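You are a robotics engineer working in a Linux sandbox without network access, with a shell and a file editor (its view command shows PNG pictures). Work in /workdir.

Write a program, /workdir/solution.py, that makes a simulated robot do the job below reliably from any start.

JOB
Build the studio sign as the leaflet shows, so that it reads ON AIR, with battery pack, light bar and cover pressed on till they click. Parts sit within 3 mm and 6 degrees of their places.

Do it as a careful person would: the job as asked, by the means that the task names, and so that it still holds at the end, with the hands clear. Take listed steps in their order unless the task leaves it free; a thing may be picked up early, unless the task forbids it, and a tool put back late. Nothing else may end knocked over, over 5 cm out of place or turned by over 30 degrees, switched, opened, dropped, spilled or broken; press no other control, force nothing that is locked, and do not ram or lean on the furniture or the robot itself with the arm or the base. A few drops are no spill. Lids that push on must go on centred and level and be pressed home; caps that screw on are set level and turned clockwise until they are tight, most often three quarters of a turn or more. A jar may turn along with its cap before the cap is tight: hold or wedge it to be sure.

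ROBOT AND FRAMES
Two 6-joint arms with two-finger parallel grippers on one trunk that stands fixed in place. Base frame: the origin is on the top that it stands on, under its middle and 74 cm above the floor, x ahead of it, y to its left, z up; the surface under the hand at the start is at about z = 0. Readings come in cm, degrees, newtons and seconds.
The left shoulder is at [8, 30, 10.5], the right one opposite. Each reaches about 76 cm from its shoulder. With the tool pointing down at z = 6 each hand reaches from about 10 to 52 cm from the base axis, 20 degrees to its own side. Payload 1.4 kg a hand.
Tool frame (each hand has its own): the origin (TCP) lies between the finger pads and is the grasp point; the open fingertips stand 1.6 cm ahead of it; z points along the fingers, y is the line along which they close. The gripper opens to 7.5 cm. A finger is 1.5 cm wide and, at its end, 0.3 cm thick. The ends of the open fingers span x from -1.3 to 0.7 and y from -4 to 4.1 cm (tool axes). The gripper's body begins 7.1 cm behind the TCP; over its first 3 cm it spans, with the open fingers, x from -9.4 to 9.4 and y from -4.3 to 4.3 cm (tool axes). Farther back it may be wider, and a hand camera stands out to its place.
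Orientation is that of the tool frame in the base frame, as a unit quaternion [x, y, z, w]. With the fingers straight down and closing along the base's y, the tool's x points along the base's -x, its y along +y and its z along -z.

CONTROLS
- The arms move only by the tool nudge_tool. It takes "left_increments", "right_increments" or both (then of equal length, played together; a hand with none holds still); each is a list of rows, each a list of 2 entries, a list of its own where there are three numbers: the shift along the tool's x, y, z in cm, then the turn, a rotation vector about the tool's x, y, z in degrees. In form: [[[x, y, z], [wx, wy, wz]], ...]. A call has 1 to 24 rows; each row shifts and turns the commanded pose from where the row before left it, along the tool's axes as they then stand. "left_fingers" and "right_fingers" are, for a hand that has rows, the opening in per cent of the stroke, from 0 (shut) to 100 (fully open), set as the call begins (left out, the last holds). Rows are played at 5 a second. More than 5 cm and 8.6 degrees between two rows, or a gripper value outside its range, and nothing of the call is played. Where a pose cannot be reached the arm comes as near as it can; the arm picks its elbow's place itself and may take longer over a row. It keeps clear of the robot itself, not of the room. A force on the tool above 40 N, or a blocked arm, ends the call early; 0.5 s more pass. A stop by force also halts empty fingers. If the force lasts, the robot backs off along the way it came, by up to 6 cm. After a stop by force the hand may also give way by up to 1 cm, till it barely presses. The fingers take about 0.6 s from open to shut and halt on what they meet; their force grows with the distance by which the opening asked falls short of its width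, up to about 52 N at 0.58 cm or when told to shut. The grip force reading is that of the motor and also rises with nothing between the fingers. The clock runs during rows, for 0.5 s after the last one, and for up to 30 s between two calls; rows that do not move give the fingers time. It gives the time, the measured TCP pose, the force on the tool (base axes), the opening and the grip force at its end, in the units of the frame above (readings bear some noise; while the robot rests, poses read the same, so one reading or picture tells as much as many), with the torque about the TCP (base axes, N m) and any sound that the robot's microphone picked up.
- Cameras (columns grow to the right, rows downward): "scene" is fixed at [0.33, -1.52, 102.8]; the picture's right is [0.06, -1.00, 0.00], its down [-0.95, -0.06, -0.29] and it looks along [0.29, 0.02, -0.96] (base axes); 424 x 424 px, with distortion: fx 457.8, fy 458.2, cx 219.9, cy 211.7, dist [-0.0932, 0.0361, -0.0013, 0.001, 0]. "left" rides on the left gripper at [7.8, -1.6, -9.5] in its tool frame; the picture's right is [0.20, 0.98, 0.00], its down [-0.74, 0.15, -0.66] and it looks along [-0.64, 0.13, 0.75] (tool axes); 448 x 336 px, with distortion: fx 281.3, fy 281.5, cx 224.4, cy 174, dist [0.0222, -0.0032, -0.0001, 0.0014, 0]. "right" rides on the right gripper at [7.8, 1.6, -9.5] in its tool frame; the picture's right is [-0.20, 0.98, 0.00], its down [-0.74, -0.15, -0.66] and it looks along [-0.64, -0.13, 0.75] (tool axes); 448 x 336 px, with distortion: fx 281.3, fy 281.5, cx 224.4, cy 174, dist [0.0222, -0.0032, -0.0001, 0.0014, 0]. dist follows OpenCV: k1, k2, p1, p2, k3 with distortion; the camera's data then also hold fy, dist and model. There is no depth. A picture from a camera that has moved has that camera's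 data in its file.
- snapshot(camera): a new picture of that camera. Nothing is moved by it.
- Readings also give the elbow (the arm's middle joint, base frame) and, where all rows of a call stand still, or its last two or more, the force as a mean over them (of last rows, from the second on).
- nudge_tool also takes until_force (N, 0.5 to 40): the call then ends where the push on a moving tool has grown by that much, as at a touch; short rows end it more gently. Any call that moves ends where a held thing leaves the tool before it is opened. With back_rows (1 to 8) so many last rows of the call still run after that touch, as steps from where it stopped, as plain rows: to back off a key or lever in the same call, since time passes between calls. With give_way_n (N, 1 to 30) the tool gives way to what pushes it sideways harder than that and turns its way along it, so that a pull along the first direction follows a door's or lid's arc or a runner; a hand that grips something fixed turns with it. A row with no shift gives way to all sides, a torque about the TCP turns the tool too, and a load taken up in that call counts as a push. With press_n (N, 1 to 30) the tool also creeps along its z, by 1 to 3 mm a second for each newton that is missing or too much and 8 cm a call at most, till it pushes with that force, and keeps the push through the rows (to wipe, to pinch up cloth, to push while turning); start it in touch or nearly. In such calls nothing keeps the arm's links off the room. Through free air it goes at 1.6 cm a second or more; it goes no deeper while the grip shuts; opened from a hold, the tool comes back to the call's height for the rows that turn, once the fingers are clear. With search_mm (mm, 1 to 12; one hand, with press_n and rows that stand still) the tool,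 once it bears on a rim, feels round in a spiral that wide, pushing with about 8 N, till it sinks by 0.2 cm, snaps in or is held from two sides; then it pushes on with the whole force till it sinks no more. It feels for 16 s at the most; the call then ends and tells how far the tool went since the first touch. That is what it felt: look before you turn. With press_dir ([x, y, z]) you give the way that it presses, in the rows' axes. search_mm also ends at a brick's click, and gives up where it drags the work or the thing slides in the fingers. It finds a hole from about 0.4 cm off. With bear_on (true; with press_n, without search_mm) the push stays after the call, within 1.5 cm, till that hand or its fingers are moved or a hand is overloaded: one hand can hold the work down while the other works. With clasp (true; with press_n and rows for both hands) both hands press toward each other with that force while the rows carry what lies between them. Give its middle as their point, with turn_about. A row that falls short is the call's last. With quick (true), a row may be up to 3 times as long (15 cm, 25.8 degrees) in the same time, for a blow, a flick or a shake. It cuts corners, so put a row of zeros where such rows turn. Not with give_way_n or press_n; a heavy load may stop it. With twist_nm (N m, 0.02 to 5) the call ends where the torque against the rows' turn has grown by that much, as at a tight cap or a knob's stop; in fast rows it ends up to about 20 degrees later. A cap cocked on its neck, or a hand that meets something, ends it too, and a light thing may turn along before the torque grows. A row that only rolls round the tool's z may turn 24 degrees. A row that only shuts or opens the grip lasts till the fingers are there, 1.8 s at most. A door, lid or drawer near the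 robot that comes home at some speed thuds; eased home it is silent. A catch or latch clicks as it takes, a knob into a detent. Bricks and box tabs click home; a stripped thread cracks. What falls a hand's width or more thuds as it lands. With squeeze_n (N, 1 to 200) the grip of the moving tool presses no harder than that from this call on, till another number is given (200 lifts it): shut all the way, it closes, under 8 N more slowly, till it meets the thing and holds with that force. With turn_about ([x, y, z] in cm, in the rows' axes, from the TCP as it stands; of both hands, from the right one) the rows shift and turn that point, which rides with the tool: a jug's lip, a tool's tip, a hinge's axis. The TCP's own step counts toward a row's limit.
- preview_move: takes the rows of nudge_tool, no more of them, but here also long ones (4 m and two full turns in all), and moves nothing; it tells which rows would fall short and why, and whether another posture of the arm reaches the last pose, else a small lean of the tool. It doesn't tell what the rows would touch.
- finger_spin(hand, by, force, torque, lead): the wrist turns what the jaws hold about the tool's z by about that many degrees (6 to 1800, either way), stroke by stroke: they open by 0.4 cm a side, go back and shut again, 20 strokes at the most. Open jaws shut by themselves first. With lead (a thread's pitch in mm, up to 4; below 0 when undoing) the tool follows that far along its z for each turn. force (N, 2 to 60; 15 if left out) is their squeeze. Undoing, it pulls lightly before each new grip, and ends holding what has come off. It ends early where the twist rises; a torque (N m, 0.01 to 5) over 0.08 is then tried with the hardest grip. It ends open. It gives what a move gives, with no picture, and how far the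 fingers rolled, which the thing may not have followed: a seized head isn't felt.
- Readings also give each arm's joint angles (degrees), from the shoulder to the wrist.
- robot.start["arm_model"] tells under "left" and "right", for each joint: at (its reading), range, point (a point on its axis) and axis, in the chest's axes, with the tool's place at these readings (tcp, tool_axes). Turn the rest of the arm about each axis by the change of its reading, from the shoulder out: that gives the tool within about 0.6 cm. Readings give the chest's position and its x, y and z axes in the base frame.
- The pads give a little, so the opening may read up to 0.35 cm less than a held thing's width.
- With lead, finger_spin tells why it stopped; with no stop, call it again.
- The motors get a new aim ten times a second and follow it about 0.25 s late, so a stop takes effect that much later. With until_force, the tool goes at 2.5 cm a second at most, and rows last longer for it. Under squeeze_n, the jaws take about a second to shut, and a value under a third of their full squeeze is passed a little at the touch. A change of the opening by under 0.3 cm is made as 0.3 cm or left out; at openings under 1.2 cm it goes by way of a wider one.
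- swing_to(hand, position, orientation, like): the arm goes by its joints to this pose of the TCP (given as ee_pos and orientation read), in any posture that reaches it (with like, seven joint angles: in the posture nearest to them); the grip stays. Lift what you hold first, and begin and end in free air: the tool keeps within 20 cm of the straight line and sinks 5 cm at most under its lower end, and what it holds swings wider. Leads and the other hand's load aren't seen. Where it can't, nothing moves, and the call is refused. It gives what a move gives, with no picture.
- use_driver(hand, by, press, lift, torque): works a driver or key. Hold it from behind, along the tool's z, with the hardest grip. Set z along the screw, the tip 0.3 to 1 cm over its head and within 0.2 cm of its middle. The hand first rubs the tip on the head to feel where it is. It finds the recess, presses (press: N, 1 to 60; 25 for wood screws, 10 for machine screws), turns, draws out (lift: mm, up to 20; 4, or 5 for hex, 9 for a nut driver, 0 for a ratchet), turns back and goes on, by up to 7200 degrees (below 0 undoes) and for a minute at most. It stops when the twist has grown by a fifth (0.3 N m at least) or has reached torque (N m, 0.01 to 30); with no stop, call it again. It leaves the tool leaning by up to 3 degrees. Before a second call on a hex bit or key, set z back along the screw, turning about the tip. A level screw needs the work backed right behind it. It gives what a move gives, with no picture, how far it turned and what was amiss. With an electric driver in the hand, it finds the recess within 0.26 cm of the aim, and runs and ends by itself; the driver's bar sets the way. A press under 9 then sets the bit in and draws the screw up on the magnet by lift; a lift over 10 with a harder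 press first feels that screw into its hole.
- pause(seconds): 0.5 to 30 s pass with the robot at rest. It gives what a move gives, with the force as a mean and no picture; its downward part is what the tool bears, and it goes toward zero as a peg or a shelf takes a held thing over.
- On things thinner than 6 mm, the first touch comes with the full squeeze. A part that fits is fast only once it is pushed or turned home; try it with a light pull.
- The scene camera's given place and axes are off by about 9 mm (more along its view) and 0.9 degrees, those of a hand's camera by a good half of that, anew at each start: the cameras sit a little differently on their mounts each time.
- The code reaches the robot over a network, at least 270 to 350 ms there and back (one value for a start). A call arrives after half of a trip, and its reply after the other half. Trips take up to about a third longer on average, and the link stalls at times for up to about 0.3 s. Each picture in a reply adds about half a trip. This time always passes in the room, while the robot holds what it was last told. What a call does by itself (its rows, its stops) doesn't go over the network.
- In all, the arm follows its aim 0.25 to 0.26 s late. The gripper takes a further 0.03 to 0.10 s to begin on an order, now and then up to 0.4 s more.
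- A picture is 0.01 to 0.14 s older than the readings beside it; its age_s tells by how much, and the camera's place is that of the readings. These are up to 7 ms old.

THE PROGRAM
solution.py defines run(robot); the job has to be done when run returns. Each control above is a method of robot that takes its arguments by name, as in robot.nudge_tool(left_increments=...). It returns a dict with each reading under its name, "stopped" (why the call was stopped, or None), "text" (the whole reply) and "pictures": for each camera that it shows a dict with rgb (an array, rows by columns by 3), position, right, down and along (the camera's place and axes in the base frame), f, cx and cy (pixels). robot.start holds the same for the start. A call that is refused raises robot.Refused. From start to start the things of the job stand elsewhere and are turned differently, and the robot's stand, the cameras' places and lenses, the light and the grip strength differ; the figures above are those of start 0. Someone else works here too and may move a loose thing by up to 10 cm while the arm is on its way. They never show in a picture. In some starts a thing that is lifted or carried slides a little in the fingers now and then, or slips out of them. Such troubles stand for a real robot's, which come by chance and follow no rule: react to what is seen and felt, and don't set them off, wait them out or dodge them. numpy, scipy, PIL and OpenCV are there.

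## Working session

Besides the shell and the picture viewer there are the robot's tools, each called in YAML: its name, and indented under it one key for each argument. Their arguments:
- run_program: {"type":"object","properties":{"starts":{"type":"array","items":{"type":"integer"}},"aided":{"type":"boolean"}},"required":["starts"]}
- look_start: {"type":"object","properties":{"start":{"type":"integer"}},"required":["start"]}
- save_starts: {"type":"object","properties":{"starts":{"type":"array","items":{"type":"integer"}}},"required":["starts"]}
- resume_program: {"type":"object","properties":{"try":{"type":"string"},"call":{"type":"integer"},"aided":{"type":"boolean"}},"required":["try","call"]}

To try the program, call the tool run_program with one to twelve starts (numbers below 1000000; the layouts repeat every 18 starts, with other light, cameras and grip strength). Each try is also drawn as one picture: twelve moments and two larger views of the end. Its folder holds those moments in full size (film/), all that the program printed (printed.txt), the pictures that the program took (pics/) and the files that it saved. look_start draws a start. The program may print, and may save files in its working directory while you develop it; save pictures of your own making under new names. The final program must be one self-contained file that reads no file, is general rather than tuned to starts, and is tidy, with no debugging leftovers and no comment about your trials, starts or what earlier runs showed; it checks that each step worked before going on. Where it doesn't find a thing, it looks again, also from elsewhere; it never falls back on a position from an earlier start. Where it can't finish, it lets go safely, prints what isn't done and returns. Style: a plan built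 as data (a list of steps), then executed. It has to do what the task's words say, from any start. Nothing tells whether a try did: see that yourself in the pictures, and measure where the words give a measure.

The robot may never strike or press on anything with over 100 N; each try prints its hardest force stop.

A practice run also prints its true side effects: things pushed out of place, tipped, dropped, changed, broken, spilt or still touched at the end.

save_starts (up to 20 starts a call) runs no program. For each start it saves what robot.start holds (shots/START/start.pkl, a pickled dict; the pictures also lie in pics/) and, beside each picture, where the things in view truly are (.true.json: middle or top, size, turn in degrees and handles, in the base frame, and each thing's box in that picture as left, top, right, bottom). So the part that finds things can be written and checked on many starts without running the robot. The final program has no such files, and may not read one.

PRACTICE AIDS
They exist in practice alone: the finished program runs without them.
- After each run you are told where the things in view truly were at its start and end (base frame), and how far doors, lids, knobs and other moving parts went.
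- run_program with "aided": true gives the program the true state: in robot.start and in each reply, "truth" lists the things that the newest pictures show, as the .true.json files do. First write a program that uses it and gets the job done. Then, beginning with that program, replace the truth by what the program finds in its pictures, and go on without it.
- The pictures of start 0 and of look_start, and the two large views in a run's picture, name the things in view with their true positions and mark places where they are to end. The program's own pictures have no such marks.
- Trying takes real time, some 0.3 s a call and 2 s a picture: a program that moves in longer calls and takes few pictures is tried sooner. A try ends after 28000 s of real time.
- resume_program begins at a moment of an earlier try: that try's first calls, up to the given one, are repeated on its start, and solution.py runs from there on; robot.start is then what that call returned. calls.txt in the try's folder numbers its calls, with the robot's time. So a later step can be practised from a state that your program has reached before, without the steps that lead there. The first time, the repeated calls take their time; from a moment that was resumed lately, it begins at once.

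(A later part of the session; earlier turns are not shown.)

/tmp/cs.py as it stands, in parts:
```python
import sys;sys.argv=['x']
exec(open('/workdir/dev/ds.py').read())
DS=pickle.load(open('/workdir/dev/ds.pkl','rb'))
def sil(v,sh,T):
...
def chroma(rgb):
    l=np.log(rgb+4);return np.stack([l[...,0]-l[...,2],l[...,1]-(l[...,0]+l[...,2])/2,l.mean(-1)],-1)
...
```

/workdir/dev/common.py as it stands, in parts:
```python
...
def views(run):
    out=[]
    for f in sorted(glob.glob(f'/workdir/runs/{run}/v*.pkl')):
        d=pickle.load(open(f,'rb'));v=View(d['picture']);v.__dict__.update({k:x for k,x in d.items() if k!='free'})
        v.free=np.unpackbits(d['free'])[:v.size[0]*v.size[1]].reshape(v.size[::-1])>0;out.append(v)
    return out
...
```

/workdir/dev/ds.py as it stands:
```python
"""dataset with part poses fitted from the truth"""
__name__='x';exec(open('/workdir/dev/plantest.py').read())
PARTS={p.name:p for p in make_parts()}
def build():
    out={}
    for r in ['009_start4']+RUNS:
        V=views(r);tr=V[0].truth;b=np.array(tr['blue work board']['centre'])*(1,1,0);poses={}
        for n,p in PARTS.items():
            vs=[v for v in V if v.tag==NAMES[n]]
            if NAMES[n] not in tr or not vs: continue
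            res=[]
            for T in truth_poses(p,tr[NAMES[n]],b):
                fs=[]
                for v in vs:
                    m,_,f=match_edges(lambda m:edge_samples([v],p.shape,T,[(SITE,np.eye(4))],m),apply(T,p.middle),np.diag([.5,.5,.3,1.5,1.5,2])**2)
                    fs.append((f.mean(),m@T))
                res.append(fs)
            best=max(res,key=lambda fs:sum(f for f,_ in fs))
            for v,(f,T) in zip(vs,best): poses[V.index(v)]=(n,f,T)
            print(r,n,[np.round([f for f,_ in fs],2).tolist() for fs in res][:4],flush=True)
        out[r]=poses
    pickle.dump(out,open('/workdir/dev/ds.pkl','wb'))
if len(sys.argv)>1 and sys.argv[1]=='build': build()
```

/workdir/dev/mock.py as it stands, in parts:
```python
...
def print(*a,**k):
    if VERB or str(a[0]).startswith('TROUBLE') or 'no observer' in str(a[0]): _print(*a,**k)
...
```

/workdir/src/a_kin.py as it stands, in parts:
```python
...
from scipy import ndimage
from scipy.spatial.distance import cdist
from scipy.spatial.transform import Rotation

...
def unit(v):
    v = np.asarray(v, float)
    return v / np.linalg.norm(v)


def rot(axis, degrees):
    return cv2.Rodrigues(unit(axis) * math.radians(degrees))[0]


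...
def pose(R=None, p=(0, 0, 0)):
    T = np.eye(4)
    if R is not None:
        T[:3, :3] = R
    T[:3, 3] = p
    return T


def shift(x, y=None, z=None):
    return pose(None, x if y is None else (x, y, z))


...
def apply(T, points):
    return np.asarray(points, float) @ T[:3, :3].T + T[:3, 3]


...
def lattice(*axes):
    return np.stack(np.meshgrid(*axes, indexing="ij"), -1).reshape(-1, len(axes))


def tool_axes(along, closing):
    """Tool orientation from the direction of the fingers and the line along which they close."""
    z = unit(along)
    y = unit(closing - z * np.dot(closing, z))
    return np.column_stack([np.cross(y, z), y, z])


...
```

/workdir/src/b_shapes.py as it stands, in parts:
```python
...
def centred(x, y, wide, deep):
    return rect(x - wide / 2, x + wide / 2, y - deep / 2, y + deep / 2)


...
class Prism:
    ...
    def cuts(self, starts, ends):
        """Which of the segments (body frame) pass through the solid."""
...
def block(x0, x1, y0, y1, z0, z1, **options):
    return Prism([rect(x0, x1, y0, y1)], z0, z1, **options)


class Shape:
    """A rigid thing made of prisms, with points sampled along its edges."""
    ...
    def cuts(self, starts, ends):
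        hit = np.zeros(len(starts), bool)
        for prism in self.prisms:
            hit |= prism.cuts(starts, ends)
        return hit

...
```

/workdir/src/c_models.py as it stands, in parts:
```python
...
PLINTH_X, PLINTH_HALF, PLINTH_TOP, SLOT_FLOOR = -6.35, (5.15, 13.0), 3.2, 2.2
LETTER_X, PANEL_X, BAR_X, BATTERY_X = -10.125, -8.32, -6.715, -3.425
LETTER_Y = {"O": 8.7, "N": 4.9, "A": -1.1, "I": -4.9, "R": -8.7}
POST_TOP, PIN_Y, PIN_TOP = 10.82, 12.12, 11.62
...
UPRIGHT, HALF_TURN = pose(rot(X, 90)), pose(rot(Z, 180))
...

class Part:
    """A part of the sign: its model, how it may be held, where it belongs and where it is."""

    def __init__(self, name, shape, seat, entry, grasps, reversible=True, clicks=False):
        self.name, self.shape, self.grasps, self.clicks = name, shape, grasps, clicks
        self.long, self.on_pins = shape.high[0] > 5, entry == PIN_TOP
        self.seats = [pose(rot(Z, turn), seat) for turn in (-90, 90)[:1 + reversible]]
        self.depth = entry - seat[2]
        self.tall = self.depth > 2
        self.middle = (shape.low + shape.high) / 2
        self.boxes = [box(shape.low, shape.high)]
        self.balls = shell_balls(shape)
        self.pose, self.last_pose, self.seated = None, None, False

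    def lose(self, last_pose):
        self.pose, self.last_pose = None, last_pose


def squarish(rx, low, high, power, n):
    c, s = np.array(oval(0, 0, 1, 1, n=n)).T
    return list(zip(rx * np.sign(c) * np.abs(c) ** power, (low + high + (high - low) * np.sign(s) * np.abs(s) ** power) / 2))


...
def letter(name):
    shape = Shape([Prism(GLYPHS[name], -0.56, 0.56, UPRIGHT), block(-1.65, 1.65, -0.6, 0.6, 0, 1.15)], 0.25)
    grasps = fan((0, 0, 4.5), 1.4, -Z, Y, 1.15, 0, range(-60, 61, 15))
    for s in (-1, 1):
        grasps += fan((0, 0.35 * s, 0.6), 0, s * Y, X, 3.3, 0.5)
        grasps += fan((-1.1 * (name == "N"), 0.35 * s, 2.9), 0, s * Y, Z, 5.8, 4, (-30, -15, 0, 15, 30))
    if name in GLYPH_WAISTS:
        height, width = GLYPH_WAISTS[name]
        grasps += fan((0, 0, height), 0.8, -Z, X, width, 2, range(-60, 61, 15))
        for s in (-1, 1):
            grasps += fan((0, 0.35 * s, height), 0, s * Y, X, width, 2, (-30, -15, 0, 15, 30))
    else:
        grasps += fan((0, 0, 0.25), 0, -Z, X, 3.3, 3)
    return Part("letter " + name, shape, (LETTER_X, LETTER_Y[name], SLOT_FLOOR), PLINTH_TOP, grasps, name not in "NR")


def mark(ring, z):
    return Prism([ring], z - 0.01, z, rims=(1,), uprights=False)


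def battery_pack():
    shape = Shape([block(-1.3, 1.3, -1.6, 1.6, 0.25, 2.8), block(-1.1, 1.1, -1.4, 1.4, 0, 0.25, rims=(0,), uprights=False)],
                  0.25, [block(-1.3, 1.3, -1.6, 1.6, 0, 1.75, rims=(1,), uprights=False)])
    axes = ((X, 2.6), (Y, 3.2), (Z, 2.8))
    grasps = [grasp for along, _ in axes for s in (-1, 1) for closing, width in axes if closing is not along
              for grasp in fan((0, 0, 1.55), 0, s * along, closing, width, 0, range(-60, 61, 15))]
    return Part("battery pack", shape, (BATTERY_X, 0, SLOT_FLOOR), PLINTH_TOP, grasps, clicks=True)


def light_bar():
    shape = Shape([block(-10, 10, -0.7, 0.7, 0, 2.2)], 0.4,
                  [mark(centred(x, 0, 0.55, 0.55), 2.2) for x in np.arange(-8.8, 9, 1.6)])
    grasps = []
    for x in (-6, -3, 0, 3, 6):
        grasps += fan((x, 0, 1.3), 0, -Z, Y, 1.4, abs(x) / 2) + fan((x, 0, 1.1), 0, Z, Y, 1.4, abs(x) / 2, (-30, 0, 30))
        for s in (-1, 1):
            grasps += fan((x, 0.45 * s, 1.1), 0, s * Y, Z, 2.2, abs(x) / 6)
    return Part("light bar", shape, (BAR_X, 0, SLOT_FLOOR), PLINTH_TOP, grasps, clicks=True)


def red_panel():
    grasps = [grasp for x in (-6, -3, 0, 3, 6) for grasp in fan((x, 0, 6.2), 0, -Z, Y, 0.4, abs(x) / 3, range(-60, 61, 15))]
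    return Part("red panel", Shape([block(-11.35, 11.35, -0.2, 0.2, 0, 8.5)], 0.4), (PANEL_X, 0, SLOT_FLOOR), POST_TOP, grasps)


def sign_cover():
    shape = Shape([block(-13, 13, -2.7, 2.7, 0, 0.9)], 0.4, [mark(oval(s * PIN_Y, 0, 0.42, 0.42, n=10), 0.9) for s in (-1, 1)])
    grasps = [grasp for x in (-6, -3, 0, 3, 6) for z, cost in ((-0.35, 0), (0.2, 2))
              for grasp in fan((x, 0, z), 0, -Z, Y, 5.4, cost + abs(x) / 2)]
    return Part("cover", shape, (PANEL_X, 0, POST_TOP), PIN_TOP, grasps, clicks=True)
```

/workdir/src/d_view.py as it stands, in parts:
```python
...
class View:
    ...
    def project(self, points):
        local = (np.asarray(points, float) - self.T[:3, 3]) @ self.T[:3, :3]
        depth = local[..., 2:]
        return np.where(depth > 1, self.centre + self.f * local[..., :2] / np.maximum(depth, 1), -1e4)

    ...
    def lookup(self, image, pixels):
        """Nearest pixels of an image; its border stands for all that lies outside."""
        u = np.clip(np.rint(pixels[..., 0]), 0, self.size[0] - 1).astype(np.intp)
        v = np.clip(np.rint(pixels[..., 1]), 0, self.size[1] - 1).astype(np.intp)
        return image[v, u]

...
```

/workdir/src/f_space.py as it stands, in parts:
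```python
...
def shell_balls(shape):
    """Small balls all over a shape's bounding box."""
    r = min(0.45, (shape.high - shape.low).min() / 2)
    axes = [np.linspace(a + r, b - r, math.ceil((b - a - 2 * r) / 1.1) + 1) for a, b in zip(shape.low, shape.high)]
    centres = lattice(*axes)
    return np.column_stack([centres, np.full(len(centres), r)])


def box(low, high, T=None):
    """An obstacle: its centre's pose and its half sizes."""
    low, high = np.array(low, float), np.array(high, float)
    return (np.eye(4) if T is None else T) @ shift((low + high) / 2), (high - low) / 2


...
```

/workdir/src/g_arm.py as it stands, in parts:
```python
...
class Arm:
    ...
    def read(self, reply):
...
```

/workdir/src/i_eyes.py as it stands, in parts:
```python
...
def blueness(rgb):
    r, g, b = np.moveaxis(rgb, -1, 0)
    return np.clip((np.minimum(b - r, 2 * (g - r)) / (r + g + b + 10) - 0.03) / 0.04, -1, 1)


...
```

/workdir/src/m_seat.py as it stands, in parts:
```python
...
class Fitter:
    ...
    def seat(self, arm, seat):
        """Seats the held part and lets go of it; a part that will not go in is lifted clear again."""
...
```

View /workdir/v/m.png

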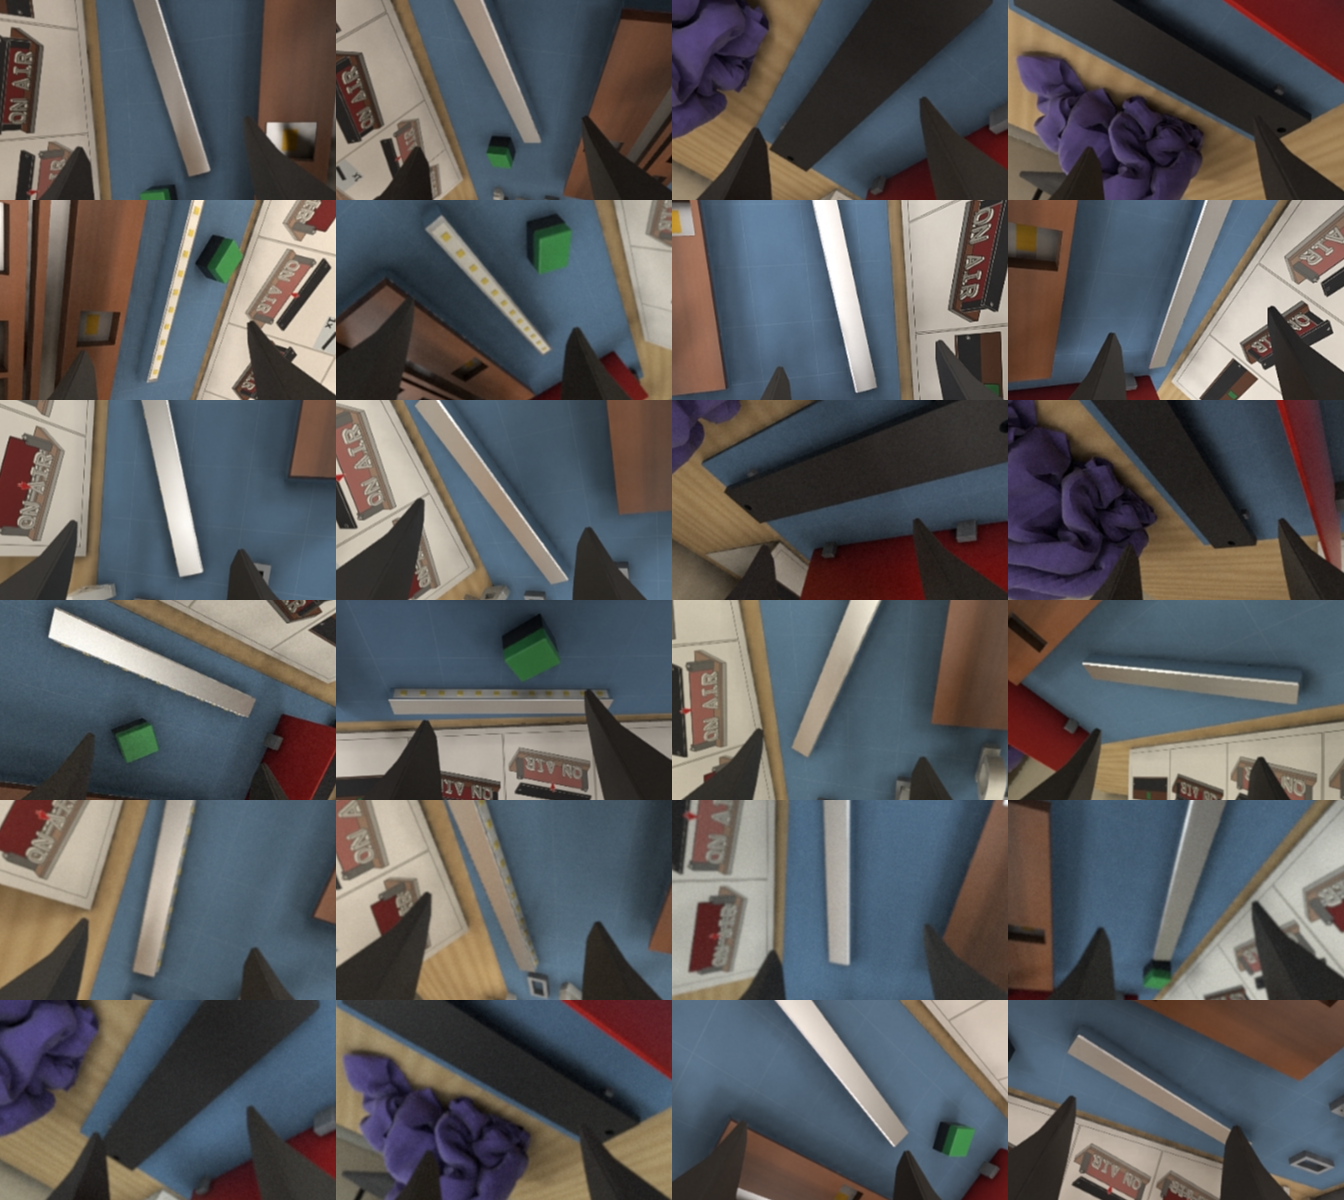

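```bash
cd /workdir; python3 - <<'E'
import re
p='src/a_kin.py';s=open(p).read()
s=s.replace("from scipy.spatial.distance import cdist\n","from scipy.spatial import ConvexHull\nfrom scipy.spatial.distance import cdist\n");open(p,'w').write(s)
p='src/c_models.py';s=open(p).read()
old=s[s.index('class Part:'):s.index('def squarish')]
new='''WHITE, GREEN, BLACK, RED, YELLOW = range(5)
ALL_SIDES = (Z, X, -X, Y, -Y, -Z)


def filling(shape, grain):
    """A lattice of points inside a shape."""
    points = lattice(*[np.linspace(a + 0.1, b - 0.1, math.ceil((b - a) / grain)) for a, b in zip(shape.low, shape.high)])
    return points[shape.cuts(points, points + 1e-3)]


def resting(shape, centre, up):
    """The pose in which a shape comes to rest on a level top with about that side up, its centre over the origin."""
    faces, down = ConvexHull(shape.points).equations, -up
    heights = -faces[:, :3] @ centre - faces[:, 3]
    for _ in range(3):
        face = (heights / np.maximum(faces[:, :3] @ down, 1e-6)).argmin()
        down = faces[face, :3]
    return pose(tool_axes(-down, np.roll(up, 1)).T, heights[face] * Z) @ shift(-centre)


class Part:
    """A part of the sign: its model, how it may be held, where it belongs and where it is."""

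    def __init__(self, name, shape, colour, sides, seat, entry, grasps, reversible=True, clicks=False):
        self.name, self.shape, self.colour, self.grasps, self.clicks = name, shape, colour, grasps, clicks
        self.long, self.on_pins = shape.high[0] > 5, entry == PIN_TOP
        self.symmetries = [np.eye(4), HALF_TURN][:1 + reversible]
        self.seats = [pose(rot(Z, -90), seat) @ symmetry for symmetry in self.symmetries]
        self.depth = entry - seat[2]
        self.tall = self.depth > 2
        self.middle = (shape.low + shape.high) / 2
        self.boxes = [box(shape.low, shape.high)]
        self.balls = shell_balls(shape)
        self.grain = 0.4 if self.long else 0.2
        self.body = filling(shape, self.grain)
        self.paint = np.full(len(self.body), colour)
        self.lamps = None
        self.rests = [resting(shape, self.body.mean(0), up) for up in sides]
        self.pose, self.last_pose, self.doubt, self.seated = None, None, None, False

    def lose(self, last_pose):
        self.pose, self.last_pose, self.doubt, self.seated = None, last_pose, None, False

    def apart(self, A, B):
        """How far the corners of the part lie apart in two poses, its symmetry allowed for."""
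        return min(np.linalg.norm(apply(A @ symmetry, self.shape.corners) - apply(B, self.shape.corners), axis=1).max()
                   for symmetry in self.symmetries)


'''
s=s.replace(old,new)
s=s.replace('''    return Part("letter " + name, shape, (LETTER_X, LETTER_Y[name], SLOT_FLOOR), PLINTH_TOP, grasps, name not in "NR")''',
'''    sides = {"O": (Z, X, Y), "A": (Z, X, Y), "I": (Z, X, Y, -Z), "N": ALL_SIDES, "R": ALL_SIDES[:5]}[name]
    return Part("letter " + name, shape, WHITE, sides, (LETTER_X, LETTER_Y[name], SLOT_FLOOR), PLINTH_TOP, grasps,
                reversible=name not in "NR")''')
s=s.replace('''    return Part("battery pack", shape, (BATTERY_X, 0, SLOT_FLOOR), PLINTH_TOP, grasps, clicks=True)''',
'''    part = Part("battery pack", shape, GREEN, (Z, X, Y, -Z), (BATTERY_X, 0, SLOT_FLOOR), PLINTH_TOP, grasps, clicks=True)
    part.paint[part.body[:, 2] < 1.75] = BLACK
    return part''')
s=s.replace('''    shape = Shape([block(-10, 10, -0.7, 0.7, 0, 2.2)], 0.4,
                  [mark(centred(x, 0, 0.55, 0.55), 2.2) for x in np.arange(-8.8, 9, 1.6)])''','''    lamps = lattice(np.arange(-8.8, 9, 1.6), [0], [2.2])
    shape = Shape([block(-10, 10, -0.7, 0.7, 0, 2.2)], 0.4, [mark(centred(x, y, 0.55, 0.55), z) for x, y, z in lamps])''')
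s=s.replace('''    return Part("light bar", shape, (BAR_X, 0, SLOT_FLOOR), PLINTH_TOP, grasps, clicks=True)''',
'''    part = Part("light bar", shape, WHITE, (Z, Y, -Z), (BAR_X, 0, SLOT_FLOOR), PLINTH_TOP, grasps, clicks=True)
    part.lamps = lamps
    return part''')
s=s.replace('''    return Part("red panel", Shape([block(-11.35, 11.35, -0.2, 0.2, 0, 8.5)], 0.4), (PANEL_X, 0, SLOT_FLOOR), POST_TOP, grasps)''',
'''    shape = Shape([block(-11.35, 11.35, -0.2, 0.2, 0, 8.5)], 0.4)
    return Part("red panel", shape, RED, (Z, Y), (PANEL_X, 0, SLOT_FLOOR), POST_TOP, grasps)''')
s=s.replace('''Part("cover", shape, (PANEL_X''','''Part("cover", shape, BLACK, (Z, Y), (PANEL_X''')
open(p,'w').write(s)
E
cat > /tmp/t.py <<'E'
import sys;sys.argv=['x']
exec(open('/workdir/dev/ds.py').read())
for p in PARTS.values(): print(p.name,len(p.body),[(np.round(T[2,:3],2).tolist(),round(apply(T,p.middle)[2],2)) for T in p.rests])
exec(open('/tmp/cs.py').read().split("DS=")[0].split('\n',2)[2]+"DS="+open('/tmp/cs.py').read().split("DS=")[1].replace('if 1:','if 0:'))
for r in list(DS)[:5]:
    V=views(r)
    for i,(n,f,T) in DS[r].items():
        if n in('red panel','cover') or n=='light bar':
            v=V[i];m=cv2.erode(sil(v,PARTS[n].shape,T),np.ones((3,3)))>0;m&=v.free;c=chroma(v.rgb)
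            b=np.median(c[(blueness(v.rgb)>.9)&v.free],0)
            if n!='light bar': print(r,n,b,*np.percentile(c[m]-b,(10,50,90),axis=0).T)
            elif T[:3,2]@unit(v.T[:3,3]-T[:3,3])>.1: print('   led',round(T[:3,2]@unit(v.T[:3,3]-T[:3,3]),2),np.median(v.lookup(c,v.project(apply(T,PARTS[n].lamps))),0)-b,np.median(v.lookup(c,v.project(apply(T,PARTS[n].lamps+(.8,0,0)))),0)-b)
E
python3 /tmp/t.py
```

```text
battery pack 2752 [([0.0, 0.0, 1.0], np.float64(1.4)), ([1.0, 0.0, 0.0], np.float64(1.3)), ([0.0, 1.0, 0.0], np.float64(1.6)), ([0.0, 0.0, -1.0], np.float64(1.4))]
light bar 1200 [([0.0, 0.0, 1.0], np.float64(1.1)), ([0.0, 1.0, 0.0], np.float64(0.7)), ([0.0, 0.0, -1.0], np.float64(1.1))]
letter O 1878 [([0.0, 0.0, 1.0], np.float64(2.88)), ([1.0, 0.0, -0.01], np.float64(1.63)), ([0.0, 1.0, -0.01], np.float64(0.58))]
letter N 2148 [([0.0, 0.0, 1.0], np.float64(2.88)), ([1.0, 0.0, -0.0], np.float64(1.64)), ([-1.0, 0.0, -0.0], np.float64(1.64)), ([0.0, 1.0, -0.01], np.float64(0.58)), ([0.0, -1.0, -0.01], np.float64(0.58)), ([0.0, 0.0, -1.0], np.float64(2.88))]
letter R 2016 [([0.0, 0.0, 1.0], np.float64(2.88)), ([1.0, 0.0, -0.0], np.float64(1.64)), ([-1.0, 0.0, -0.04], np.float64(1.58)), ([0.0, 1.0, -0.01], np.float64(0.58)), ([0.0, -1.0, -0.01], np.float64(0.58))]
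letter I 1338 [([0.0, 0.0, 1.0], np.float64(2.88)), ([0.99, 0.0, -0.13], np.float64(1.41)), ([0.0, 1.0, -0.01], np.float64(0.58)), ([0.0, 0.0, -1.0], np.float64(2.88))]
letter A 1770 [([0.0, 0.0, 1.0], np.float64(2.88)), ([0.96, 0.0, -0.26], np.float64(1.14)), ([0.0, 1.0, -0.01], np.float64(0.58))]
red panel 1254 [([0.0, 0.0, 1.0], np.float64(4.25)), ([0.0, 1.0, 0.0], np.float64(0.2))]
cover 2730 [([0.0, 0.0, 1.0], np.float64(0.45)), ([0.0, 1.0, 0.0], np.float64(2.7))]
009_start4 red panel [-0.37  0.02  4.29] [1.32 1.67 2.22] [-0.78 -0.68 -0.47] [-1.11 -0.92 -0.42]
009_start4 red panel [-0.37  0.02  4.48] [1.28 1.74 2.04] [-0.78 -0.71 -0.47] [-0.89 -0.78 -0.61]
009_start4 cover [-0.38  0.02  4.42] [0.48 0.51 0.54] [-0.05 -0.04 -0.02] [-0.89 -0.75 -0.66]
009_start4 cover [-0.36  0.02  4.41] [0.28 0.48 0.52] [-0.05 -0.03 -0.01] [-1.32 -0.72 -0.43]
   led 0.73 [1.02 0.17 0.59] [ 0.51 -0.01  0.88]
   led 0.73 [1.11 0.2  0.43] [ 0.52 -0.01  0.72]
010_start1 red panel [-0.4   0.03  4.43] [0.81 1.39 2.05] [-0.71 -0.6  -0.28] [-1.01 -0.72 -0.28]
010_start1 red panel [-0.35  0.02  4.57] [1.51 1.84 2.05] [-0.77 -0.71 -0.51] [-0.9  -0.79 -0.7 ]
010_start1 cover [-0.42  0.03  4.43] [0.46 0.49 0.54] [-0.05 -0.03 -0.01] [-0.8  -0.68 -0.58]
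010_start1 cover [-0.3   0.02  4.38] [0.13 0.41 0.45] [-0.04 -0.02 -0.  ] [-1.12 -0.42  0.03]
010_start12 red panel [-0.43  0.02  4.56] [1.27 1.76 2.07] [-0.77 -0.67 -0.44] [-1.13 -0.9  -0.71]
010_start12 red panel [-0.41  0.02  4.64] [1.01 1.5  2.05] [-0.7  -0.63 -0.35] [-0.88 -0.65 -0.26]
010_start12 cover [-0.41  0.02  4.46] [0.42 0.46 0.49] [-0.04 -0.03 -0.01] [-0.64 -0.61 -0.49]
010_start12 cover [-0.43  0.02  4.66] [0.24 0.46 0.5 ] [-0.04 -0.03 -0.02] [-1.08 -0.41 -0.19]
010_start14 red panel [-0.37  0.03  4.25] [1.15 1.76 2.08] [-0.76 -0.7  -0.42] [-0.9  -0.77 -0.45]
010_start14 red panel [-0.39  0.03  4.47] [0.67 1.29 1.84] [-0.69 -0.56 -0.29] [-0.83 -0.63 -0.28]
010_start14 cover [-0.38  0.02  4.32] [0.4  0.5  0.55] [-0.06 -0.04 -0.01] [-0.75 -0.58 -0.33]
010_start14 cover [-0.36  0.02  4.28] [0.38 0.48 0.52] [-0.06 -0.03  0.  ] [-0.83 -0.71 -0.58]
   led 0.79 [ 1.16  0.24 -0.07] [ 0.45 -0.02  0.27]
010_start15 red panel [-0.42  0.02  4.45] [1.51 1.86 2.12] [-0.81 -0.75 -0.55] [-1.07 -0.92 -0.81]
010_start15 red panel [-0.41  0.02  4.56] [0.6  1.18 1.72] [-0.64 -0.5  -0.22] [-0.61 -0.4  -0.26]
010_start15 cover [-0.41  0.02  4.46] [0.25 0.48 0.5 ] [-0.05 -0.03 -0.02] [-1.18 -0.71 -0.57]
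010_start15 cover [-0.42  0.02  4.46] [0.43 0.49 0.52] [-0.05 -0.03 -0.02] [-0.65 -0.54 -0.29]
```

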